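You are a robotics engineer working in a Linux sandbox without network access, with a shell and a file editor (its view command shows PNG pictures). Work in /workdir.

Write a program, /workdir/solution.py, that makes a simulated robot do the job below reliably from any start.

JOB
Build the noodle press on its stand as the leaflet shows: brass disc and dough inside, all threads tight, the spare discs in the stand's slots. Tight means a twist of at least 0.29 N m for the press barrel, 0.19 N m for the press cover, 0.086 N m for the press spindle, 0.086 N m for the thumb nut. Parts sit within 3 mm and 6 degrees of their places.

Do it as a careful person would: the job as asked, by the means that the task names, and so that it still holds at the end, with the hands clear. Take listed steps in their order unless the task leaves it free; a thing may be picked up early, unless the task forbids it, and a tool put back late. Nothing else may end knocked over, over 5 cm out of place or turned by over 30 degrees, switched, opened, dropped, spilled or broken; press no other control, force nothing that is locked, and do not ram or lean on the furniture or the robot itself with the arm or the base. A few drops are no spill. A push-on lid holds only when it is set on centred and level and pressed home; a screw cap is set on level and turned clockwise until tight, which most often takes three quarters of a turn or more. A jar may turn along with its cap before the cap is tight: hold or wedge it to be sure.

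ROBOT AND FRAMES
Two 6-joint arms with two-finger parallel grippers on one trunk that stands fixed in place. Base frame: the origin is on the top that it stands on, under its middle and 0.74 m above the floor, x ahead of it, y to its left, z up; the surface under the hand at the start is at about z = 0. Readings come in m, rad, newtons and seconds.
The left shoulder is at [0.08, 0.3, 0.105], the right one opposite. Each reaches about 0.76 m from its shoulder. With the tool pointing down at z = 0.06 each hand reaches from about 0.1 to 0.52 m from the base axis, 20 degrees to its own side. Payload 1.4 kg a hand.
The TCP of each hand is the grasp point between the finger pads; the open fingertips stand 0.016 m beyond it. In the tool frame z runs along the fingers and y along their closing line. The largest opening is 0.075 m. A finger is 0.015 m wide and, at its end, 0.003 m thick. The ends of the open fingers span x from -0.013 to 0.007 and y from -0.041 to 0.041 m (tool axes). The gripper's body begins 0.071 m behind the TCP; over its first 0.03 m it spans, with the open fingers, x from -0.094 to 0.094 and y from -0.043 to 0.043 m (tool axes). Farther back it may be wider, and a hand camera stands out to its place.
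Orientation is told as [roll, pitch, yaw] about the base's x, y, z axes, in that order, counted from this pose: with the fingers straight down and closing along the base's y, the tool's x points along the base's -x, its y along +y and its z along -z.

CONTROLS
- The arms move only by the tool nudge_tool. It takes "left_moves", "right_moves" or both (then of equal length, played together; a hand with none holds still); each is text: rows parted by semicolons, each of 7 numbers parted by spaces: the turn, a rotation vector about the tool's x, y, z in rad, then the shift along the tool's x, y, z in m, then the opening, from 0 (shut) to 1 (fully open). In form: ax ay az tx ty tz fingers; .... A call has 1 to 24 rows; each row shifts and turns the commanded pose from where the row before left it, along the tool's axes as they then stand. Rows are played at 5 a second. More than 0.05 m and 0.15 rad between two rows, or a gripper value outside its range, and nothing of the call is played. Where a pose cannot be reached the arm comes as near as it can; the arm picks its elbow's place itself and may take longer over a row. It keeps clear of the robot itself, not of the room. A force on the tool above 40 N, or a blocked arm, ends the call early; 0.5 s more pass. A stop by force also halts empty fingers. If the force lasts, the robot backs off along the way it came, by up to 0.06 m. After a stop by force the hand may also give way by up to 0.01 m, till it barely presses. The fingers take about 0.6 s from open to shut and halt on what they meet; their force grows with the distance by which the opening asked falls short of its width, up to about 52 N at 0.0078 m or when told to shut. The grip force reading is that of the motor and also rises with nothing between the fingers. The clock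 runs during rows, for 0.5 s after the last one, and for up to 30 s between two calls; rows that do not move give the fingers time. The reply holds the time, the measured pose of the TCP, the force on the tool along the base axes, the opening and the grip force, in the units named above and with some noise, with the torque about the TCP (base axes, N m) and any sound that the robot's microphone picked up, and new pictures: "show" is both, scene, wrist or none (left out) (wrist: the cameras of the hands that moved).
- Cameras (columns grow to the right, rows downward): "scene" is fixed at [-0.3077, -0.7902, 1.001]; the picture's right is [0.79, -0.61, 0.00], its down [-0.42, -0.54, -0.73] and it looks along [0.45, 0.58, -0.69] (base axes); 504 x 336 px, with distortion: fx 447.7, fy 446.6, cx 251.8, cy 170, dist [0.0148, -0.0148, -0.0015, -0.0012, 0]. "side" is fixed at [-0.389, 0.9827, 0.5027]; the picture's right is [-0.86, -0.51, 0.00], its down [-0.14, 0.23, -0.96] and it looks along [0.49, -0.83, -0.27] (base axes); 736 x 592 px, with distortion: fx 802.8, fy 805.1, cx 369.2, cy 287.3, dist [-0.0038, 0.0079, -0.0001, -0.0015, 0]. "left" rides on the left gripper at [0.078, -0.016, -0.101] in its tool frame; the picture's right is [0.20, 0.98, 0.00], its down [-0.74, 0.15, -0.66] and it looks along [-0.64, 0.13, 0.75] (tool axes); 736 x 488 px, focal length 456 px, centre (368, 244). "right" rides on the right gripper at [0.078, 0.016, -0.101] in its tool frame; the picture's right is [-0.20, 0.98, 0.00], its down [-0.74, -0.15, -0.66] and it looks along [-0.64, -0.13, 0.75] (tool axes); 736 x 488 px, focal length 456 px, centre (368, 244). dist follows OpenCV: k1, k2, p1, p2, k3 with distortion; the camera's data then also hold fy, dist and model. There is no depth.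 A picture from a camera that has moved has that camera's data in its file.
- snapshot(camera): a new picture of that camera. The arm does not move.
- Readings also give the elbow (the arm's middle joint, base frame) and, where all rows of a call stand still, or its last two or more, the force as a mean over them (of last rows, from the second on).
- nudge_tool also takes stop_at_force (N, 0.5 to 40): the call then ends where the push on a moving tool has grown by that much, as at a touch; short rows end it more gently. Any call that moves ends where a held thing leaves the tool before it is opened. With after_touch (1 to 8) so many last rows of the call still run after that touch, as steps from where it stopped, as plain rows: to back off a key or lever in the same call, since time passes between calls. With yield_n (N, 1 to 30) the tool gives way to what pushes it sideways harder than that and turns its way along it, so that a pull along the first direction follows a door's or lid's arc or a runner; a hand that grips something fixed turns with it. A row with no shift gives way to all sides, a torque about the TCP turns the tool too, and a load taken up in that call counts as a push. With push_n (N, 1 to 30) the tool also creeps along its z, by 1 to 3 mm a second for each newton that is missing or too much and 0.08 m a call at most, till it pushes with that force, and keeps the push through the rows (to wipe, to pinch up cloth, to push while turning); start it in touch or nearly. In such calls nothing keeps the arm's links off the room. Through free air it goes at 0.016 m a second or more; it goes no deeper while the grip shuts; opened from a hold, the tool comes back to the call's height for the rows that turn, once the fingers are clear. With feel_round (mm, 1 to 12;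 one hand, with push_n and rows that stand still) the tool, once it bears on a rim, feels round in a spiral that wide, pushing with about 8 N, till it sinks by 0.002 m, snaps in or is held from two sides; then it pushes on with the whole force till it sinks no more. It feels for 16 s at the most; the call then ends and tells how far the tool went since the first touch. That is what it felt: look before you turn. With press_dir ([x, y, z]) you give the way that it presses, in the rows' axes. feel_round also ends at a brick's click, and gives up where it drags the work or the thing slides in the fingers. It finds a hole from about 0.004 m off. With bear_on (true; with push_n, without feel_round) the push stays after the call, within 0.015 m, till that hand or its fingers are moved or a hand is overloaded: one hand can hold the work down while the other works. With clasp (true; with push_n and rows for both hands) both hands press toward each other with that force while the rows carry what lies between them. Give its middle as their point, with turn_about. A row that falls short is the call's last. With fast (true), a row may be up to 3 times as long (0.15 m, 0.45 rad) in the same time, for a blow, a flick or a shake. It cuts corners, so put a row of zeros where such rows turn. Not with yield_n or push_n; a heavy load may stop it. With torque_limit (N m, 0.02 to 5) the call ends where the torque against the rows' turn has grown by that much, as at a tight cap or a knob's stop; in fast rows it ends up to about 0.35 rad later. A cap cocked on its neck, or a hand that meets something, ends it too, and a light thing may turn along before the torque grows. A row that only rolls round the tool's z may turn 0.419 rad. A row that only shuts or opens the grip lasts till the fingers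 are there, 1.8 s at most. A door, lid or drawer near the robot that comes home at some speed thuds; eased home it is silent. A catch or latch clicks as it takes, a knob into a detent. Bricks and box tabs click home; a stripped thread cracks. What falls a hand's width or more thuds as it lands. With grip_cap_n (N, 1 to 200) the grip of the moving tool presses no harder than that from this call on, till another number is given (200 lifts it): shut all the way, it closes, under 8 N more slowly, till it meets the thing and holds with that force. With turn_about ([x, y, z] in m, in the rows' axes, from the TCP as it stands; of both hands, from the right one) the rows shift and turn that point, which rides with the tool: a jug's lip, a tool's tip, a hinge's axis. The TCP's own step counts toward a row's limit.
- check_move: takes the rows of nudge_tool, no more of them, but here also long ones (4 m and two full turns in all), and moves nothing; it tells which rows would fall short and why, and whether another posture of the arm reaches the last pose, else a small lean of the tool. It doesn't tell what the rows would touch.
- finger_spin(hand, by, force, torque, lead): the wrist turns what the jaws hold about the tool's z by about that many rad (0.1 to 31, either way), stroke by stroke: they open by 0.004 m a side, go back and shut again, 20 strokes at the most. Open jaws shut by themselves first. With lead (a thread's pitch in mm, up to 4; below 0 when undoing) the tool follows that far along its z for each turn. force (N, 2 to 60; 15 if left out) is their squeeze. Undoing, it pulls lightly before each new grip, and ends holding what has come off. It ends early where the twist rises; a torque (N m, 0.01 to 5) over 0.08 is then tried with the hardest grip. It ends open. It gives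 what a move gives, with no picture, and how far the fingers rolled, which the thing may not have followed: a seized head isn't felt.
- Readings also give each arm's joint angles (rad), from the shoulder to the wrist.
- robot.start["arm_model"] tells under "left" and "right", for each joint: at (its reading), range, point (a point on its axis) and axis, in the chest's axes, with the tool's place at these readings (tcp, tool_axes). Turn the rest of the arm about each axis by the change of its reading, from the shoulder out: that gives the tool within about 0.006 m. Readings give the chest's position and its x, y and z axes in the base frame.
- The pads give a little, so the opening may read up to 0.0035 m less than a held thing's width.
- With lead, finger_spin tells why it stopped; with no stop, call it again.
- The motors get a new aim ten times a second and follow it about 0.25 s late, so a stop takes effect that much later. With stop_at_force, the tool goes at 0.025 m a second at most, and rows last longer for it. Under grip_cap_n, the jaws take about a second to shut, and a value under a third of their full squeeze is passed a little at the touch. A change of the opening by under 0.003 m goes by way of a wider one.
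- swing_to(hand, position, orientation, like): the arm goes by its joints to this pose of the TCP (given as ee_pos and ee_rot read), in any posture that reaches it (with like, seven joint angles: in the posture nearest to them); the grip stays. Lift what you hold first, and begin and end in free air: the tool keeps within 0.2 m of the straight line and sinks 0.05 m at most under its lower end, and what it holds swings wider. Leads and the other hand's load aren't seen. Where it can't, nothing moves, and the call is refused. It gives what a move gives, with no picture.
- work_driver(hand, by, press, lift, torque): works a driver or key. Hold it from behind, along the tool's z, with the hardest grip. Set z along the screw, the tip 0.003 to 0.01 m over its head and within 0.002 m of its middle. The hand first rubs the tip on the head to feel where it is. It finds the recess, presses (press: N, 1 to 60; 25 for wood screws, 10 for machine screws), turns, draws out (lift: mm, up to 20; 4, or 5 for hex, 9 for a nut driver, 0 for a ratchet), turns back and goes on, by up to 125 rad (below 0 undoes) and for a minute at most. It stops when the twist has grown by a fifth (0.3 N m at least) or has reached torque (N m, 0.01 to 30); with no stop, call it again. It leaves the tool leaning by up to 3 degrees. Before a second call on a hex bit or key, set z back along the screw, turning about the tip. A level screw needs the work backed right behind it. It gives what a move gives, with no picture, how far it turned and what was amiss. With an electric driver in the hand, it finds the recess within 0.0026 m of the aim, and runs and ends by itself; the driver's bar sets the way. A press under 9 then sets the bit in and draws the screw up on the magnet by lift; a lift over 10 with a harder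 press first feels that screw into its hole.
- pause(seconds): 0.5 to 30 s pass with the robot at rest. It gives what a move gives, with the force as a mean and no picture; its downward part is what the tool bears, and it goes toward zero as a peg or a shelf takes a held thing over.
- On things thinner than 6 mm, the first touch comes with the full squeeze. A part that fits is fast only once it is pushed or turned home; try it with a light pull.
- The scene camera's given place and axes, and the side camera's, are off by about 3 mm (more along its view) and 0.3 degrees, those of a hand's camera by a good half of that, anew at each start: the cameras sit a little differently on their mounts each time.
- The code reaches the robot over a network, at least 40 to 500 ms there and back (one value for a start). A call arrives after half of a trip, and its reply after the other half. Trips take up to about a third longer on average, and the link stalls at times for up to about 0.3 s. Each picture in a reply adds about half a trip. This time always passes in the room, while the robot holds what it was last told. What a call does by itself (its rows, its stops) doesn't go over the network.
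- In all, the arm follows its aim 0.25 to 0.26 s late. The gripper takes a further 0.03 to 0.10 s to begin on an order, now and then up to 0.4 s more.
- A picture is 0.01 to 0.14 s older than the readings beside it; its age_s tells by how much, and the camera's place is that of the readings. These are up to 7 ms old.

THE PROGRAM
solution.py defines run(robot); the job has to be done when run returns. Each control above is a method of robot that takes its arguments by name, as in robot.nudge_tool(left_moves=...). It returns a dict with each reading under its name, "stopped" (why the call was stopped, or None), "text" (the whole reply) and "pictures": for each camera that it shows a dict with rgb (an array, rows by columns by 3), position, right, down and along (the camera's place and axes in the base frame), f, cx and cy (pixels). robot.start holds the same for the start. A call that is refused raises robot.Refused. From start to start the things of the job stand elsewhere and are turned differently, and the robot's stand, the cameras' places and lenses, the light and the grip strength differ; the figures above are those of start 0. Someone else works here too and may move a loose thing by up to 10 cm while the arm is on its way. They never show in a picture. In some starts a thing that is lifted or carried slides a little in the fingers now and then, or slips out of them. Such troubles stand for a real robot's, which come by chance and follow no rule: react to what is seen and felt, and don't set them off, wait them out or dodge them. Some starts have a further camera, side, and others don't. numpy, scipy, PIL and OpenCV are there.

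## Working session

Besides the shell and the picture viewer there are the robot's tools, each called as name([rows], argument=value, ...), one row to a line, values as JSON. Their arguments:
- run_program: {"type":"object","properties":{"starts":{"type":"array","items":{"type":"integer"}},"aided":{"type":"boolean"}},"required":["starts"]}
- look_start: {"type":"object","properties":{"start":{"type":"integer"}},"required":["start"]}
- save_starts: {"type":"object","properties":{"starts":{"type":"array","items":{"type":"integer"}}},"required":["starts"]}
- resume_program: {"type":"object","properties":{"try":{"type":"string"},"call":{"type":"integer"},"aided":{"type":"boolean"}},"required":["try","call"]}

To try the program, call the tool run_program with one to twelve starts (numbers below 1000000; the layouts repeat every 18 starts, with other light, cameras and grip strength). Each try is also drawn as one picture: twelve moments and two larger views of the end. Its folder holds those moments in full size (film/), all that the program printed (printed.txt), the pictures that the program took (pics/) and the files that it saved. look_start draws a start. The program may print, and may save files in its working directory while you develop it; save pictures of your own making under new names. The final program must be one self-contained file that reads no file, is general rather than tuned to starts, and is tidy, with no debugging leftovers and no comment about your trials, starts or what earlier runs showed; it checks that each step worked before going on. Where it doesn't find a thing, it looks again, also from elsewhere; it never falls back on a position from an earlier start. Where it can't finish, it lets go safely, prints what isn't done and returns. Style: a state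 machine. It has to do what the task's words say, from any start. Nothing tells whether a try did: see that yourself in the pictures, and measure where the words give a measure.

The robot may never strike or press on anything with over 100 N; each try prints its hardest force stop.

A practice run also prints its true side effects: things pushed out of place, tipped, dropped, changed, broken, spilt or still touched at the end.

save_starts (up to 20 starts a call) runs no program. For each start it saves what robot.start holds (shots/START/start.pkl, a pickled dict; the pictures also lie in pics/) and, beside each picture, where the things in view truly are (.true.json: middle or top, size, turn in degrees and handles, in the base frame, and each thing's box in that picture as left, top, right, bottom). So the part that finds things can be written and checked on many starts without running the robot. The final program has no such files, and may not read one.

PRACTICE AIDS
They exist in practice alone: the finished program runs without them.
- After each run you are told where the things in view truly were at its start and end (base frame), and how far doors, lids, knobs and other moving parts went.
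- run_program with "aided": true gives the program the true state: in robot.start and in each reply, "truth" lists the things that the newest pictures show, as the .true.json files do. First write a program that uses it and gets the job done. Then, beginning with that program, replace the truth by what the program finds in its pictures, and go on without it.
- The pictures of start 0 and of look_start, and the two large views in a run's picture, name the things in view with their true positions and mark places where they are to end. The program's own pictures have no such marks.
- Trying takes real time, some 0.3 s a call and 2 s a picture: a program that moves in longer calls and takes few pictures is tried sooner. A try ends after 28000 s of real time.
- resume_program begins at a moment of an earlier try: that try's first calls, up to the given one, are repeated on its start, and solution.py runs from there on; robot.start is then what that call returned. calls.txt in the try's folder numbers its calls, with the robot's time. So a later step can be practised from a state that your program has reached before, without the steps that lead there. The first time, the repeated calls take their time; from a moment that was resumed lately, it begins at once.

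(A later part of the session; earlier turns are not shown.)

```bash
cd /workdir; cat src/65_eyes.py src/68_plan.py
```

```text
# Reach, bearing, height, pitch and yaw of the poses from which each hand sees all of its side.
SURVEY = [(0.22, -35, 0.165, 0, 0), (0.2, -60, 0.165, 0, 0), (0.33, -45, 0.17, 25, 0),
          (0.33, -65, 0.15, 5, 60), (0.36, -70, 0.16, 10, 0), (0.22, -30, 0.165, 0, -50),
          (0.16, -15, 0.16, 0, 0), (0.22, 20, 0.165, 0, -50), (0.22, 45, 0.165, 0, -100),
          (0.35, -10, 0.17, 15, -60), (0.3, 0, 0.155, 0, 0), (0.22, -5, 0.165, 0, 50)]
GROUND = [tile for tile in grid(0.56, TILE) + [0.04, 0.04, 0]
          if tile[0] > 0.1 and abs(tile[1]) < 0.55
          and min(norm((tile - shoulder(hand))[:2]) for hand in SIDE) < 0.53]
SURELY, LIKELY = 0.38, 0.27  # how well the pictures have to show a part that is sought


class Eyes:
    """What both hands' cameras tell about the room, the hands themselves and their loads."""

    def __init__(self, room, arms):
        self.room, self.arms = room, arms

    def loads(self):
        return [(KINDS[arm.load].pinched, arm.tool @ arm.held) for arm in self.arms if arm.load]

    def besides(self, things):
        """All else, which may hide these things."""
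        return self.loads() + [other for other in self.room.things()
                               if not any(other[1] is place for _, place in things)]

    def aligned(self, view, things, doubt, pivot):
        """The view with its camera placed by these things, and the doubt that remains."""
        fit = trace([view], Group(things), np.eye(4), doubt, pivot, self.besides(things))
        dbg("  aligned", fit.score, fit.count, twist_between(np.eye(4), fit.place, pivot) / U)
        view = copy(view)
        view.camera = inv(fit.place) @ view.camera
        return view, inv(fit.information + inv(doubt))

    def from_parent(self, view, step):
        entry = step.entry(self.room)
        view, doubt = self.aligned(view, self.room.press([step.name]), spread(2, 0.25), entry)
        return self.aligned(view, [step.bearer(self.room)], doubt + spread([1, 1, 0.3], 0.05), entry)

    def look(self, arm):
        """Takes a picture, and learns from the board and the press where the hand truly is."""
        view, things = arm.look(), [(BOARD, self.room.board)] + self.room.press()
        doubt, pivot = arm.calibration.doubt(arm.angles, arm.lean), arm.tool[:3, 3]
        others, landmarks, view.blockers = self.besides(things), Group(things), [arm.other.body()]
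        if np.sqrt(np.trace(doubt[3:, 3:])) > 0.7 * DEG:
            fit = search([view], landmarks, np.eye(4), 0.6 * doubt, pivot, others, 6, 6000)
        else:
            fit = trace([view], landmarks, np.eye(4), 2 * doubt, pivot, others)
        dbg("cal", arm.hand, fit.score, fit.count, twist_between(arm.tool, inv(fit.place) @ arm.tool) / U)
        if fit.score > 0.36 and fit.count > 60:
            arm.calibration.learn(arm.angles, arm.lean, inv(fit.place) @ arm.tool, fit.information)
        view.camera = arm.tool @ arm.mount
        return view

    def survey(self):
        """Pictures of all the ground in reach."""
        views = []
        for arm in self.arms:
            arm.other.park()
            arm.opening, taken = 0, []
            for where in SURVEY:
                if arm.travel_to_best([arm.polar(*where)], [0]):
                    taken.append((self.look(arm), arm.angles, arm.lean))
            for view, angles, lean in taken:
                view.camera = arm.calibration.tool(angles, lean) @ arm.mount
                views.append(view)
        leaflet, rate = find_leaflet(views, self.room.board)
        dbg("leaflet", rate, (inv(self.room.board) @ leaflet)[:3, 3])
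        if rate > 0.15:
            self.room.leaflets = [leaflet]
        return views

    def look_around(self, spot, distances=(0.27, 0.3, 0.33), floor=0.11):
        """Pictures of a spot from three sides."""
        arm = min(self.arms, key=lambda arm: norm(spot - shoulder(arm.hand)))
        arm.other.park()
        arm.opening = 0
        return [self.look(arm) for yaws in ((-80, -60, -40), (-15, 0, 15), (40, 60, 80))
                if arm.view_from(spot, distances, (-8, 0, 8, 16, 25), yaws, slant=27, floor=floor)]

    def find(self, name, views, near=None):
        """Seeks a part in these pictures. Tells how well they show it, and its pose."""
        tiles = [tile for tile in GROUND if near is None or norm((tile - near)[:2]) < 0.16]
        known = [(FIXTURES, self.room.board)] + self.room.things([name])[1:]
        rate, place = sighting([view.without(known) for view in views], self.room, name, tiles)
        dbg("find", name, rate, place is not None and (apply(place, KINDS[name].middle) / MM, tilt(place) / DEG))
        return rate, place

    def seek(self, name, views):
        """Finds a part in pictures of all the ground, with a closer look if they leave a doubt."""
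        rate, place = self.find(name, views)
        if place is not None and rate < SURELY:
            rate, place = self.find(name, self.look_around(place[:3, 3]) + views)
        if rate > LIKELY:
            self.room.put(name, place)

    def seek_lost(self):
        """Looks for each lost part where it last was, and then everywhere."""
        for name, spot in list(self.room.lost.items()):
            if spot is not None:
                rate, place = self.find(name, self.look_around(spot), spot)
                if rate > SURELY:
                    self.room.put(name, place)
        views = self.survey() if self.room.lost else []
        for name in list(self.room.lost):
            self.seek(name, views)

    def refit(self, name, view, shift_mm, turn_deg):
        """Measures a part anew from near by; it counts as lost if it isn't there."""
        room, place, middle = self.room, self.room.places[name], self.room.middle(name)
        firm = 0.2 if norm(lean_of(place)) < 2 * DEG else 1
        doubt = spread(shift_mm * np.array([1, 1, firm]), turn_deg * np.array([firm, firm, 1]))
        fit = search([view], KINDS[name].shape, place, doubt, middle, room.things([name]))
        dbg("refit", name, fit.score, fit.count, twist_between(place, fit.place, middle) / U)
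        show("refit", [view], [(KINDS[name].shape, fit.place)])
        if fit.count > 30 and fit.score < 0.3:
            room.lose(name, middle)
            raise Setback("the %s isn't where it was" % name)
        room.put(name, fit.place)

    def see_load(self, arm, view):
        """Sees whether a part has slid between the fingers, and tells how well it shows."""
        shape, guess, pad = KINDS[arm.load].pinched, arm.tool @ arm.held, apply(arm.tool, PAD)
        still = Fit([view], shape, guess, spread(0.7, 0.25), (5, 3, 2), self.room.things(), pad)
        slid = search([view], shape, guess, spread([2, 0.2, 2], [0.2, 3, 0.2], arm.tool), pad,
                      self.room.things())
        fit = slid if slid.merit > still.merit + 0.08 else still
        dbg("in hand", fit.score, fit.count, twist_between(arm.held, inv(arm.tool) @ fit.place, PAD) / U, "gain", slid.merit - still.merit, "width", arm.width / MM)
        show("held", [view], [(shape, fit.place)])
        arm.held = inv(arm.tool) @ fit.place
        return fit.score

    def track_stand(self, views):
        """Sees whether the stand has slid on the board."""
        room, centre, board = self.room, self.room.stand[:3, 3], [(BOARD, self.room.board)]
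        slide, others = spread([3, 3, 0.5], [0.15, 0.15, 1.5]), self.besides(board)
        views = [self.aligned(view, room.press(), slide, centre)[0] for view in views]
        still = Fit(views, Group(board), np.eye(4), spread(0.3, 0.15), (4, 2), others, centre)
        slid = search(views, Group(board), np.eye(4), slide, centre, others)
        move = twist_between(slid.place, np.eye(4), centre) * [1, 1, 0, 0, 0, 1]
        dbg("stand", still.merit, slid.merit, slid.count, move / U, "was", (inv(room.board) @ room.stand)[:2, 3] / MM)
        tell("press stand")
        if slid.merit > max(still.merit + 0.1, 0.3):
            room.move_stand(twisted(np.eye(4), move, centre))

    def sight(self, step, shape, guess, doubt, views):
        """Where these pictures show a part on or over the press, each measured from the part's
        parent, and how well they show it."""
        room, mouth = self.room, step.entry(self.room)
        fits, twists, weights, trusts = [], [], [], []
        for view in views:
            view, camera = self.from_parent(view, step)
            fit = search([view], shape, guess, doubt + camera, mouth, room.things([step.name]))
            twist, depth = twist_between(guess, fit.place, mouth), np.r_[mouth - view.eye, 0, 0, 0]
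            fits.append(fit)
            twists.append(twist)
            weights.append(inv(camera + inv(fit.information + inv(3 * doubt)) + spread(0.3, 0.7)
                               + np.outer(depth, depth) * 0.02 ** 2))
            trusts.append(np.clip(fit.score - 0.27 - twist @ inv(doubt + camera) @ twist / 300,
                                  0.001, 0.15))
            dbg("  sight", fit.score, fit.count, twist / U, trusts[-1])
            show("sight", [view], [(shape, fit.place), step.bearer(room)])
        weights = [weight * trust / max(trusts) for weight, trust in zip(weights, trusts)]
        twist = np.linalg.solve(inv(4 * doubt) + sum(weights), sum(map(np.dot, weights, twists)))
        dbg("sighted", twist / U)
        return (twisted(guess, twist, mouth),
                np.average([fit.merit for fit in fits], 0, [fit.count + 1 for fit in fits]))

    def locate(self, step, guess, views):
        """The same for a part that has been let go. A thread keeps it on its parent's axis."""
        if not step.thread:
            return self.sight(step, step.kind.shape, guess, spread([1.2, 1.2, 2], 0.8), views)
        views = [self.from_parent(view, step)[0] for view in views]
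        fits = [Fit(views, step.kind.shape, guess, spread([0.3, 0.3, 3], 0.03), (4, 2),
                    self.room.things([step.name]), start=shifted(guess, rise * MM * Z))
                for rise in range(-6, 7, 2)]
        fit = max(fits, key=lambda fit: fit.merit)
        return fit.place, fit.merit

    def seated(self, step, views, seat):
        """Whether a part sits in its place; of one in the barrel, that nothing sticks out."""
        if step.name == BRASS:
            return holes_in_place(self.from_parent(views[0], step)[0], apply(seat, 2 * MM * Z)) >= 27
        if step.name in (DOUGH, PISTON):
            views = [self.from_parent(view, step)[0] for view in views]
            rises = np.linspace(10 * MM - 2 * step.kind.middle[2], 0, 5) + step.mouth - step.seat
            proud = [Fit(views, step.kind.shape, place, spread(1.5, 1.5), (6, 4, 2),
                         self.room.things([step.name])).merit
                     for place in shifted(seat, np.outer(rises, Z))]
            barrel = Fit(views, *step.bearer(self.room), spread(0.5, 0.3), (3, 2),
                         self.room.things([step.name, BARREL]))
            dbg("proud", np.array(proud), "barrel", barrel.merit)
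            return max(proud) < 0.42 and barrel.merit > 0.25
        place, merit = self.locate(step, seat, views)
        miss = twist_between(seat, place, apply(seat, step.kind.middle))
        dbg("seated", merit, miss / U)
        return merit > 0.24 and norm(miss[:3]) < 3.5 * MM and norm(miss[3:]) < 6 * DEG

    def square_views(self, arm, top):
        return [self.look(arm) for yaws in ((-45, -35, -25), (-10, 0, 10), (25, 35, 45))
                if arm.view_from(top, (0.12, 0.14, 0.17, 0.2), (20, 27, 35, 45), yaws, slant=21)]

    def see_square(self, arm):
        """Measures which way the spindle's square points."""
        place = self.room.places[SPINDLE]
        top = apply(place, SQUARE.high * Z)
        rest = [(Shape(*(prism for prism in KINDS[SPINDLE].shape.prisms if prism is not SQUARE)),
                 place)]
        views = [self.aligned(view, rest, spread(2, 0.2), top)[0]
                 for view in self.square_views(arm, top)]
        keep("square", views, place)
        fits = [Fit(views, Shape(SQUARE), turned, spread(0.1, [0.01, 0.01, 1.5]), (2,), rest, top)
                for turned in place @ about(Z, np.arange(0, 90, 3) * DEG)]
        fit = max(fits, key=lambda fit: fit.merit)
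        dbg("square", wrap(heading(fit.place[:3, 0]), np.pi / 2) / DEG, fit.merit, (100 * np.array([f.merit for f in fits])).astype(int))
        show("square", views, [(Shape(SQUARE), fit.place)] + rest, 0.02)
        tell(SPINDLE)
        if fit.merit < 0.15:
            raise Setback("the spindle's square isn't in sight")
        self.room.put(SPINDLE, pose(place[:3, 3]) @ about(Z, heading(fit.place[:3, 0])))
# ---------------------------------------------------------------------------------------------
# The leaflet's steps, and the choice of grips for them
# ---------------------------------------------------------------------------------------------

class Thread(NamedTuple):
    """A thread's lead and the squeeze in N that runs it in. It is tightened in steps of notch
    degrees, bearing down with press newtons, until the torque reads so many N m."""
    lead: float
    squeeze: float
    notch: float
    press: float
    torque: float


class Step:
    """A part goes onto its parent, or onto the stand.

    Heights in mm over the parent's foot: where the part ends, where it starts to go in, and where
    the fingers let it go.
    """

    def __init__(self, name, parent, seat, mouth, let_go=None, thread=None):
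        self.name, self.parent, self.thread, self.kind = name, parent, thread, KINDS[name]
        self.seat, self.mouth = seat * MM, mouth * MM
        self.let_go = self.seat if let_go is None else let_go * MM
        self.depth = self.mouth - self.let_go
        self.tolerance = 0.28 * self.depth + MM

    def base(self, room):
        """The part's pose at height zero."""
        if self.name in SPARES:
            return room.stand @ pose(SLOT_Y[self.name] * MM * Y) @ ON_EDGE
        return room.places[self.parent] if self.parent else room.stand

    def bearer(self, room):
        return room.thing(self.parent) if self.parent else (STAND, room.stand)

    def entry(self, room):
        return self.base(room)[:3, 3] + self.mouth * Z

    def targets(self, room, height):
        """The part's poses at this height. The handle mustn't bar the way to the slots."""
        base = shifted(self.base(room), height * Z)
        if self.name != HANDLE:
            return base[None]
        places = base @ about(Z, np.array([0, np.pi / 2]))
        bearings = heading((inv(room.stand) @ places)[:, :3, 0])
        return places[np.abs(wrap(bearings - 66 * DEG, np.pi)) > 28 * DEG]


STEPS = [
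    Step(RING, None, 0, 6.4),
    Step(BRASS, RING, 3.5, 17.5, let_go=19.5),
    Step(BARREL, RING, 5.3, 16, let_go=10.3, thread=Thread(2 * MM, 14, 2, 8, 0.58)),
    Step(DOUGH, BARREL, 0, 85, let_go=57),
    Step(PISTON, BARREL, 56, 85, let_go=66),
    Step(COVER, BARREL, 73, 85, let_go=78, thread=Thread(2 * MM, 12, 2, 6, 0.45)),
    Step(SPINDLE, COVER, 4.5, 25.7, let_go=22, thread=Thread(4 * MM, 18, 0.8, 2, 0.27)),
    Step(HANDLE, SPINDLE, 83, 103),
    Step(NUT, SPINDLE, 93, 103, let_go=98, thread=Thread(1 * MM, 18, 0.8, 2, 0.27)),
    *[Step(name, None, 23, 34) for name in SPARES]]

RELAY_COST = 2.5  # what it is worth to save setting a part down and taking it anew


def stand_off(tools):
    return shifted(tools @ pose(-0.035 * Z), 0.015 * Z)


class Planner:
    """Finds the cheapest way to bring a step's part to its place: by one grip or, with the part
    set down in between, by several. Costs are arrays by arm, grip and the part's symmetry."""

    def __init__(self, room, arms, step):
        self.room, self.arms, self.step, self.kind = room, arms, step, step.kind
        self.grip_costs = np.array([grip.cost for grip in self.kind.grips])
        self.onward = self.table(self.giving).min(-1)
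        self.relays, self.relay_costs = [], []

    def table(self, cost):
        return np.array([[cost(arm, tools, grip)
                          for tools, grip in zip(self.kind.tools, self.kind.grips)]
                         for arm in self.arms])

    def dislike(self, arm, tools, opening):
        return arm.dislike(tools, opening, [self.step.name], [arm.other.solve(arm.other.parked)])

    def giving(self, arm, tools, grip):
        step, opening = self.step, grip.width + 6 * MM
        low, high = (step.targets(self.room, height)[:, None] @ tools
                     for height in (step.let_go + 2 * MM, step.mouth + 0.02))
        sight_line = unit((step.entry(self.room) - shoulder(arm.other.hand)) * [1, 1, 0])
        return (self.dislike(arm, low, opening) + 0.5 * self.dislike(arm, high, opening)
                + 5 * np.maximum(low[..., :3, 2] @ sight_line - 0.3, 0)).reshape(-1)

    def taking(self, place, arm, tools, grip):
        return (self.dislike(arm, place @ tools, grip.opening)
                + 0.5 * self.dislike(arm, stand_off(place @ tools), grip.opening))

    def free_spots(self, rounds):
        """Clear and level places to set a part down: near each arm, farther out, and between."""
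        spots = np.array([tile + shift for tile in GROUND for shift in grid(0.03, 0.02)])
        heights = self.room.ground(spots[:, None] + grid(0.035, 0.035))
        spots = spots + heights[:, 4:5] * Z
        clearance = np.min([shape.distance(apply(inv(place), spots + 0.045 * Z))
                            for shape, place in self.room.obstacles([self.step.name])[1:-1]
                            + [(FIXTURES, self.room.board)]], 0)
        worth = (np.minimum(clearance, 0.08) - 10 * np.ptp(heights, 1)
                 - np.maximum(np.abs(spots[:, 1]) - 0.42, 0))
        left, right = (norm((spots - shoulder(hand))[:, :2], axis=1) for hand in SIDE)
        between, chosen = np.maximum(np.maximum(left, right) - 0.37, 0), []
        for astray in [left - 0.27, right - 0.27, left - 0.37, right - 0.37] + [between] * rounds:
            chosen.append(spots[(worth - 0.5 * np.abs(astray)).argmax()] * [1, 1, 0])
            worth -= 2 * np.maximum(0.05 - norm((spots - chosen[-1])[:, :2], axis=1), 0)
        return np.array(chosen)

    def plan_relays(self, overturned):
        if len(self.relays):
            return
        lying = 90 + np.arctan2(1.25 * MM, self.kind.middle[2]) / DEG
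        attitudes = tipped([0], 1) + (tipped([lying], 8) if overturned else [])
        if len(self.kind.symmetries) < 24:
            attitudes += list(about(Z, np.arange(20, 180, 20) * DEG))
        spots = self.free_spots(1 if overturned else 6)
        places = np.vstack([self.room.resting(self.kind, attitude, spots) for attitude in attitudes])
        footing = self.room.ground(apply(places, 1.2 * self.kind.corners))
        self.relays = places[np.ptp(footing, 1) == 0]
        taking = self.table(partial(self.taking, self.relays[:, None])).min(-1)
        for _ in range(2):
            rest = (self.grip_costs + self.onward)[..., None]
            self.relay_costs = RELAY_COST + (taking + rest).min((0, 1))
            self.onward = np.minimum(self.onward, (taking + self.relay_costs).min(-1))

    def overturned(self, place):
        return (place @ self.kind.symmetries)[:, 2, 2].max() < 0.5

    def grasp(self):
        """The arm, the grip and the tool's pose in the part's frame to take the part with."""
        place = self.room.places[self.step.name]
        taking = self.table(partial(self.taking, place)) + self.grip_costs[:, None]
        for _ in range(40):
            direct = (taking + self.onward[..., None]).min()
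            if not direct < taking.min() + self.onward.min() + RELAY_COST:
                self.plan_relays(self.overturned(place))
            total = taking + np.minimum(self.onward, 99)[..., None]
            if total.min() == np.inf:
                break
            best = np.unravel_index(total.argmin(), total.shape)
            arm, grip, tool = self.arms[best[0]], self.kind.grips[best[1]], self.kind.tools[best[1:]]
            inward = shifted(place @ tool, 6 * MM * unit((shoulder(arm.hand) - place[:3, 3]) * [1, 1, 0]))
            corners = arm.calibration.angles(np.array([stand_off(inward), inward]))
            dbg("grasp", arm.hand, "grip", best[1], "pitch", tilt(place @ tool @ about(X, np.pi)) / DEG, "total", total.min(), "take", taking[best], "min", taking.min(), self.onward.min(), "relays", len(self.relays))
            arm.other.park()
            if not arm.guarded(arm.paced([arm.aim, arm.solve(arm.parked), *corners])):
                return arm, grip, tool
            taking[best] = np.inf
        self.room.lose(self.step.name, self.room.middle(self.step.name))
        raise Setback("no hand can take the %s" % self.step.name)

    def relay(self, arm, grip):
        """The cost and the pose of the best place to set the held part down."""
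        self.plan_relays(self.overturned(arm.tool @ arm.held))
        tools = self.kind.symmetries @ inv(arm.held)
        costs = (self.taking(shifted(self.relays[:, None], 3 * MM * Z), arm, tools, grip)
                 + np.minimum(self.relay_costs, 99)[:, None])
        relay, turn = np.unravel_index(costs.argmin(), costs.shape)
        return costs.min(), self.relays[relay] @ self.kind.symmetries[turn]

    def delivery(self, arm, grip):
        """Whether the held part can go straight to its place, and its pose there or at a relay."""
        tools = self.kind.symmetries @ inv(arm.held)
        targets = self.step.targets(self.room, self.step.let_go)[:, None] @ self.kind.symmetries
        costs = self.giving(arm, tools, grip)
        if not costs.min() < self.onward.min() + RELAY_COST:
            cost, relay = self.relay(arm, grip)
            dbg("delivery", costs.min(), "relayed", cost)
            if cost < costs.min():
                return False, relay
        if costs.min() == np.inf:
            raise Setback("no place to bring the %s to" % self.step.name)
        if self.step.thread:
            turned = [self.giving(arm, about(Z, -angle * DEG) @ tools, grip) for angle in (30, 60, 90)]
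            costs = costs + np.minimum(turned, 4).sum(0)
        return True, targets.reshape(-1, 4, 4)[costs.argmin()]

    def stroke(self):
        """The arm, the tool's pose in the part's frame and the angle of a stroke that turns it."""
        step, choices = self.step, []
        ends = pose([self.room.places[step.name][:3, 3] + 8 * MM * Z,
                     step.base(self.room)[:3, 3] + step.seat * Z])
        for arm in self.arms:
            for grip in self.kind.grips:
                tools = about(Z, np.arange(0, -360, -10) * DEG) @ grip.tool
                worst = costs = self.dislike(arm, ends[:, None] @ tools, grip.opening).max(0)
                for tens in range(1, 17):
                    worst = np.maximum(worst, np.roll(costs, -tens))
                    choices.append((grip.cost + worst.min() + 20 / tens, arm, tools[worst.argmin()],
                                    tens * 10 * DEG))
        cost, *choice = min(choices, key=lambda choice: choice[0])
        dbg("stroke", cost, choice[0].hand, "pitch", np.arccos(-choice[1][2, 2]) / DEG, choice[2] / DEG)
        if cost == np.inf:
            raise Setback("no hand can turn the %s" % step.name)
        return choice
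```

```bash
cd /workdir; cat src/50_arm.py src/55_hand.py
```

```text
# ---------------------------------------------------------------------------------------------
# One arm: moving it exactly in spite of its soft joints, and looking through its camera
# ---------------------------------------------------------------------------------------------

STIFFNESS = np.array([80.0, 80, 80, 10, 10, 10])
FRICTION_LAG = np.array([5, 9, 9, 6.5, 5, 4.5]) * 1e-3
ROWS_PER_CALL = 24


class Setback(Exception):
    """A step did not go as planned."""


def eased(count):
    """Fractions of a way, one for each row, that start and stop gently."""
    rows = np.arange(count) + 0.5
    speed = np.minimum(np.minimum(rows + 0.5, count - rows) / 2, 1)
    return np.cumsum(speed) / speed.sum()


def row(start, goal, opening):
    step = inv(start) @ goal
    numbers = (*rotvec(step), *step[:3, 3], np.clip(opening / FULL_OPENING, 0, 1))
    return " ".join("%.7f" % number for number in numbers)


class Arm:
    """command is the pose that the robot was last given, aim the joint angles that are meant, lead
    the way that each joint last went, and trim what makes up for a miss. held is the pose of the
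    load in the tool frame."""

    def __init__(self, robot, hand):
        self.robot, self.hand, self.reply = robot, hand, robot.start
        self.calibration = Calibration(hand)
        self.command, self.aim, self.lead, self.trim = self.reading, self.angles, 0.0, 0.0
        self.opening, self.grip_cap = FULL_OPENING, 200
        self.load, self.held = None, None
        self.stated_mount = inv(self.reading) @ camera_pose(robot.start["pictures"][hand])
        self.mount = self.stated_mount

    @property
    def reading(self):
        rotation = Rotation.from_euler("xyz", self.reply[self.hand + "_ee_rot"]).as_matrix()
        return pose(self.reply[self.hand + "_ee_pos"], rotation @ FINGERS_DOWN)

    @property
    def angles(self):
        return joints(self.hand, self.reading)

    @property
    def lean(self):
        return np.clip((joints(self.hand, self.command) - self.angles) / 0.004, -1, 1)

    @property
    def tool(self):
        return self.calibration.tool(self.angles, self.lean)

    @property
    def aimed(self):
        return self.calibration.tool(self.aim)

    @property
    def width(self):
        return self.reply[self.hand + "_grip_width"]

    @property
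    def torque(self):
        """The torque against a clockwise turn about the vertical."""
        return self.reply[self.hand + "_torque"][2]

    @property
    def emptied(self):
        return ("left the tool" in (self.reply.get("stopped") or "")
                or self.reply[self.hand + "_grasp_force"] < 0.8)

    def solve(self, tool):
        angles = self.calibration.angles(tool)
        if self.calibration.margin(angles).min() < 0:
            raise Setback("a pose is out of reach")
        return angles

    def send(self, commands, fast=False, **stops):
        """Plays joint commands, one a row. Tells whether one of the given stops cut that short."""
        rows, previous = [], joints(self.hand, self.command)
        longest = np.array([0.048, 0.147]) * (3 if fast else 1)
        for angles in np.clip(commands, JOINT_LOW + 0.004, JOINT_HIGH - 0.004):
            way = twist_between(self.command, chain(self.hand, angles)[0])
            pieces = int((norm(way.reshape(2, 3), axis=1) / longest).max()) + 1
            for target in chain(self.hand, np.linspace(previous, angles, pieces + 1)[1:])[0]:
                rows.append(row(self.command, target, self.opening))
                self.command = target
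            previous = angles
        for first in range(0, len(rows), ROWS_PER_CALL):
            moves = {self.hand + "_moves": ";".join(rows[first:first + ROWS_PER_CALL]), **stops}
            self.reply = self.robot.nudge_tool(grip_cap_n=self.grip_cap, fast=fast, **moves)
            if self.reply["stopped"]:
                self.halted()
                if stops and not self.emptied:
                    return True
                raise Setback(self.reply["stopped"])
            if "out of reach" in self.reply["text"]:
                self.regain_command()
                raise Setback("the %s arm fell short" % self.hand)
        return False

    def halted(self):
        self.command, self.aim, self.lead, self.trim = self.reading, self.angles, 0.0, 0.0

    def regain_command(self):
        """Sets the commanded pose to the present one, where it is only roughly known."""
        self.halted()
        with suppress(self.robot.Refused):
            self.reply = self.robot.swing_to(hand=self.hand,
                                             position=self.reply[self.hand + "_ee_pos"],
                                             orientation=self.reply[self.hand + "_ee_rot"])

    def guarded(self, path):
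        """Whether the robot would halt the arm on this path to keep it clear of itself."""
        some = np.unique(np.linspace(0, len(path) - 1, ROWS_PER_CALL).round().astype(int))
        tools = [self.command, *chain(self.hand, np.array(path)[some])[0]]
        rows = ";".join(row(a, b, self.opening) for a, b in zip(tools, tools[1:]))
        answer = self.robot.check_move(**{self.hand + "_moves": rows})["text"]
        dbg("  guard", answer[:300]) if "would meet" in answer else None
        return "would meet" in answer

    def commands(self, path, trim=0.0, press=0.0):
        """Commands that lead each joint along a path by what friction and the load hold it back,
        and that press down with so many newtons."""
        commands, lift = [], (KINDS[self.load].weight if self.load else 0) - press
        for angles in path:
            self.lead = np.clip(self.lead + (angles + trim - self.aim - self.trim) / 1.5e-3, -1, 1)
            self.aim, self.trim = angles, trim
            tool, points, axes = chain(self.hand, angles)
            sag = lift * np.cross(axes, apply(tool, PAD) - points)[:, 2] / STIFFNESS
            commands.append(angles + trim + FRICTION_LAG * self.lead + sag)
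        return commands

    def straight(self, start, goal, step_mm):
        """Joint angles along a straight line of the tool."""
        way = twist_between(start, goal)
        count = max(norm(way[:3]) / (step_mm * MM), norm(way[3:]) / 0.1)
        return self.solve(twisted(start, np.outer(eased(int(count + 2)), way), start[:3, 3]))

    def paced(self, corners, speed=1.0):
        """Joint angles, a row apart at travelling speed, along straight lines of the joints."""
        fine = np.vstack([np.linspace(a, b, 8) for a, b in zip(corners, corners[1:])])
        tools = chain(self.hand, fine)[0]
        shifts = norm(np.diff(tools[:, :3, 3], axis=0), axis=1)
        turns = norm(np.diff(tools[:, :3, :3], axis=0), axis=(1, 2)) / np.sqrt(2)
        rows = np.r_[0, np.cumsum(np.maximum(shifts / 0.04, turns / 0.135) / speed + 1e-6)]
        marks = eased(int(rows[-1] + 2.5)) * rows[-1]
        return np.transpose([np.interp(marks, rows, column) for column in fine.T])

    def follow(self, path):
        self.send(self.commands([*path, path[-1]]))

    def move(self, *goals, step_mm=10.0):
        starts = (self.aimed, *goals)
        self.follow(np.vstack([self.straight(a, b, step_mm) for a, b in zip(starts, goals)]))

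    def creep(self, goal):
        """Goes through free air by short steps, each of which makes up for some of the miss."""
        start = self.aimed
        way = twist_between(start, goal)
        for share in np.linspace(0, 1, int(norm(way[:3]) / (2.6 * MM)) + 2)[1:]:
            trim = self.trim + 0.5 * (self.aim - self.calibration.angles(self.tool))
            self.send(self.commands([self.solve(twisted(start, share * way, start[:3, 3]))], trim))
            dbg("  creep", share, twist_between(self.aimed, self.tool, (self.tool @ self.held)[:3, 3] if self.load else None) / U, self.trim * 1e3)

    def lower(self, goal):
        """Sinks by short steps to just under a goal, or until something bears the tool. Tells how
        high over the goal it ends."""
        height = (self.aimed - goal)[2, 3]
        while -2 * MM < (self.tool - goal)[2, 3] < height + 5.5 * MM:
            height -= 2.5 * MM
            self.send(self.commands([self.solve(shifted(goal, height * Z))], self.trim))
        dbg("  lowered", height / MM, twist_between(goal, self.tool, (goal @ self.held)[:3, 3]) / U)
        return (self.tool - goal)[2, 3]

    def rub(self, goal, centre, count):
        """Goes to and fro over a goal, another way at each count, while a rim bears the load. Gives
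        the goal, moved under the tool if that has sunk."""
        rows, height = (count + np.arange(1, ROWS_PER_CALL + 1) / ROWS_PER_CALL), self.tool[2, 3]
        shifts = rot(np.outer(3.7 * rows, Z)) @ X * np.sin(3 * np.pi * rows)[:, None]
        turns = np.outer(np.sin(2 * np.pi * rows), Z)
        twists = np.c_[shifts * min(3 + count / 2, 5) * MM, turns * min(2 + count, 6) * DEG]
        self.send(self.commands(self.solve(twisted(self.aimed, twists, centre)), self.trim))
        dbg("  rubbed", count, twist_between(goal, self.tool, centre) / U, self.reply[self.hand + "_wrist_force"])
        if self.tool[2, 3] > height - 2.5 * MM:
            return goal
        return twisted(goal, twist_between(goal, self.tool, centre) * [1, 1, 0, 0, 0, 1], centre)

    def arc(self, start, centre, angle, sink=0.0, step=0.14):
        """Joint angles that turn the tool clockwise about an upright axis."""
        twists = np.outer(eased(int(abs(angle) / step + 2.5)), np.r_[-sink * Z, -angle * Z])
        return self.solve(twisted(start, twists, centre))

    def shut(self, squeeze):
        """Closes the fingers. On a soft thing they are then kept from going much further."""
        self.opening, self.grip_cap, soft = 0, squeeze, squeeze < 8
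        self.send([joints(self.hand, self.command)] * (2 if soft else 1))
        if soft:
            self.opening = self.width - 1.8 * MM

    def release(self, opening):
        """Takes the strain off the arm, and opens the fingers."""
        self.aim, self.lead, self.trim, self.load = self.angles, 0.0, 0.0, None
        self.send([self.aim])
        self.opening = min(opening, FULL_OPENING)
        self.send([self.aim] * 2)

    def find_mount(self, pictures):
        """Finds where the camera sits from how the open fingers show in its pictures."""
        views = [View(picture) for picture in pictures]
        for view in views:
            view.camera = self.stated_mount
        wires, offsets = finger_wires(self.hand, self.width), np.arange(-7, 7.1, 0.5) * MM
        moves = np.array([pose(self.stated_mount[:3, :3] @ [a, b, 0])
                          for a in offsets for b in offsets])
        best = moves[rate_moves(views, wires, np.eye(4), moves, 3).argmax()]
        fit = Fit(views, wires, np.eye(4), spread(2, 0.2), (6, 4, 2),
                  pivot=self.stated_mount[:3, 3], start=best)
        self.mount = inv(fit.place) @ self.stated_mount

    def picture(self):
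        return self.robot.snapshot(camera=self.hand)["pictures"][self.hand]

    def look(self):
        view = View(self.picture())
        view.camera = self.tool @ self.mount
        mask_fingers(view, self.tool, self.width)
        return view


class Worker(Arm):
    """An arm that knows the room and the other arm, and keeps clear of them."""

    def __init__(self, robot, hand):
        super().__init__(robot, hand)
        self.room, self.other = None, None

    def balls(self, angles, opening=None, loaded=False):
        opening = max(self.opening, self.width) if opening is None else opening
        finger = FINGER_BALLS + [0, opening / 2, 0, 0]
        local = np.vstack([finger, finger * [1, -1, 1, 1], HAND_BALLS])
        local[:, 1] *= -SIDE[self.hand]
        if loaded and self.load:
            corners = apply(self.held, KINDS[self.load].corners)
            local = np.vstack([np.c_[corners, np.zeros(len(corners))], local])
        _, points, axes = chain(self.hand, angles + self.calibration.values[:6])
        links = [points[4] + 0.06 * axes[4], *np.linspace(points[3], points[2], 5)[:-1],
                 *np.linspace(points[2], points[1], 5), points[0] * [1, 1, 0.25]]
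        centres = [apply(self.calibration.tool(angles), local[:, :3]),
                   apply(self.calibration.ends()[0], np.stack(links, -2))]
        return Balls(np.concatenate(centres, -2), np.r_[local[:, 3], LINK_RADII])

    def body(self):
        return self.balls(self.angles, self.width), np.eye(4)

    def gaps(self, angles, opening=None, without=(), beside=None, loaded=False):
        """How far the arm stays from each obstacle, from itself, and from the other arm, which
        stands where it is or at each of the joint angles in beside."""
        centres, radii = self.balls(angles, opening, loaded)
        free, free_radii = centres[..., :-UPRIGHT_LINKS, :], radii[:-UPRIGHT_LINKS]
        upright = centres[..., -UPRIGHT_LINKS:, :], radii[-UPRIGHT_LINKS:]
        guard = apply(self.calibration.tool(angles), GUARD_BALLS[:, :3] * [1, -SIDE[self.hand], 1])
        gaps = [(shape.distance(apply(inv(place), free)) - free_radii).min(-1)
                for shape, place in self.room.obstacles(without)]
        gaps += [ball_gaps(centres[..., :-len(LINK_RADII), :], radii[:-len(LINK_RADII)], *upright),
                 ball_gaps(guard, GUARD_BALLS[:, 3], *upright)]
        gaps += [ball_gaps(free, free_radii, *self.other.balls(posture, loaded=True)) - 12 * MM
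                 for posture in ([self.other.aim] if beside is None else beside)]
        return np.stack(gaps, -1)

    def dislike(self, tools, opening=None, without=(), beside=None):
        """A cost for each tool pose: for joints near their ends and for things near the arm."""
        angles = self.calibration.angles(tools)
        margin = self.calibration.margin(angles)
        cost, able = np.full(margin.shape, np.inf), margin > 0.05
        if able.any():
            gaps = np.maximum(self.gaps(angles[able], opening, without, beside), -2 * MM)
            crowding = np.where(gaps > -2 * MM, 2 * np.exp(-gaps / (4 * MM)), np.inf).sum(-1)
            cost[able] = (crowding + 3 * np.exp(-margin[able] / 0.08)
                          + 0.15 * norm(angles[able][:, 4:], axis=-1))
        return cost

    def berth(self, path):
        """The distance that a path keeps from things, but for leaving and reaching close quarters."""
        fine = np.vstack([np.linspace(a, b, 2, endpoint=False)
                          for a, b in zip([self.aim, *path], path)] + [path[-1]])
        tools = chain(self.hand, fine)[0]
        wrists = apply(tools, -WRIST_TO_TCP) - shoulder(self.hand)
        if (self.calibration.margin(path).min() < min(self.calibration.margin(self.aim), 0)
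                or norm(wrists[:, :2], axis=1).min() < 0.05):
            return -np.inf
        kept = gaps = self.gaps(fine, loaded=True)
        for end in (0, -1):
            away = norm((tools - tools[end])[:, :3, 3], axis=1)[:, None] + 1e-4
            kept = np.maximum(kept, (gaps - gaps[end] + 0.3 * np.abs(gaps[end]) + MM) / (6 * away))
        return kept.min()

    def toll(self, path):
        """A path's length in rows, and more for skimming the ground, where things get moved."""
        centres, radii = self.balls(np.array([self.aim, *path]), loaded=True)
        lowest = (centres[..., 2] - radii)[:, :-len(LINK_RADII)].min(1)
        strides = norm(np.diff(centres[:, 0, :2], axis=0), axis=1)
        return len(path) + 100 * strides[lowest[1:] + lowest[:-1] < 0.21].sum()

    def retreats(self, angles):
        """These joint angles, and some that draw the tool up or back from there."""
        tool = self.calibration.tool(angles)
        back = self.calibration.angles(shifted(tool @ pose(-0.07 * Z), 0.01 * Z))
        return [angles, self.raised(back, 0),
                *(self.raised(angles, height) for height in (0.04, 0.09, 0.15, 0.22))]

    def clear_ways(self, goal):
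        """Paths over and round things, the best first. Where all are tight it varies the roomiest,
        and by and by makes do with less room at less speed."""
        rng, tight = np.random.default_rng(0), []
        ways = [(a, (a + b) / 2, b) for a in self.retreats(self.aim) for b in self.retreats(goal)]
        for wanted in np.geomspace(25, 6, 12) * MM:
            paths = [(self.paced([self.aim, *way, goal]), way) for way in ways]
            for path, way in sorted(paths, key=lambda pair: self.toll(pair[0])):
                berth = self.berth(path)
                if berth > wanted:
                    dbg("way", berth / MM, wanted < 0.025, len(path))
                    yield self.paced([self.aim, *way, goal], min(berth / 0.025, 1))
                else:
                    tight.append((berth, way))
            best, tight = best_first(tight)[:6], []
            ways = best + list(rng.normal(best * 5, 8 * wanted))

    def way_to(self, goal):
        if self.gaps(goal, loaded=True).min() > -3 * MM:
            for path in islice(self.clear_ways(goal), 12):
                if not self.guarded(path):
                    return path
        raise Setback("no clear way for the %s arm" % self.hand)

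    def travel(self, tool):
        goal = self.solve(tool)
        if norm(goal - self.aim) > 0.02:
            self.follow(self.way_to(goal))

    def travel_to_best(self, tools, costs):
        """Goes to the least disliked of some poses to which there is a way; tells if it did."""
        for index in np.argsort(costs)[:min(4, np.isfinite(costs).sum())]:
            try:
                path = self.way_to(self.solve(tools[index]))
            except Setback:
                continue
            self.follow(path)
            return True
        return False

    def raised(self, angles, height, margin=0.15):
        """The joint angles with the tool so much higher, tipped outward as far as that needs."""
        tool = shifted(self.calibration.tool(angles), height * Z)
        tips = np.outer(np.arange(0, 1.3, 0.02), [np.sin(angles[0]), -np.cos(angles[0]), 0])
        choices = self.calibration.angles(turn_about(tool[:3, 3], tips) @ tool)
        return choices[np.minimum(self.calibration.margin(choices), margin).argmax()]

    def lift(self, height):
        heights = eased(int(height / 0.009 + 2)) * height
        self.follow([self.raised(self.aim, up, np.clip(self.calibration.margin(self.aim), 0, 0.05))
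                     for up in heights])

    def polar(self, reach, bearing, height, pitch, yaw=0):
        """A tool pose told from the arm's foot; bearing and yaw count outward, in degrees."""
        tool = (pose(shoulder(self.hand) * [1, 1, 0]) @ about(Z, SIDE[self.hand] * bearing * DEG)
                @ pose([reach, 0, height]) @ about(Z, SIDE[self.hand] * yaw * DEG)
                @ about(Y, np.pi - pitch * DEG))
        return self.calibration.tool(self.raised(self.calibration.angles(tool), 0, 0.04))

    @property
    def parked(self):
        return self.polar(0.25, 0, 0.2, 25)

    def park(self):
        self.travel(self.parked)

    def view_from(self, point, distances, pitches, yaws, slant=35, beside=None, floor=0.11):
        """Goes where the camera sees a point, slant degrees off the tool's axis, if it can."""
        eye, bearing = self.mount[:3, 3], heading(point - shoulder(self.hand))
        ray = np.sin(slant * DEG) * unit(-eye * [1, 1, 0]) + np.cos(slant * DEG) * Z
        distance, pitch, yaw = np.reshape(np.meshgrid(distances, pitches, yaws), (3, -1))
        tools = (pose(point) @ about(Z, bearing + yaw * DEG) @ about(Y, np.pi - pitch * DEG)
                 @ pose(-eye - np.outer(distance, ray)))
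        costs = self.dislike(tools, beside=beside) + 8 * distance + pitch * DEG
        things = [*self.room.things(), self.other.body()]
        for index in np.flatnonzero(np.isfinite(costs)):
            camera = apply(tools[index], eye)
            before = point + 0.05 * unit(camera - point) + 0.015 * np.array([X, -X, Y, -Y])
            costs[index] += hidden(before, camera, things).sum()
        return self.travel_to_best(tools, np.where(tools[:, 2, 3] > floor, costs, np.inf))
```

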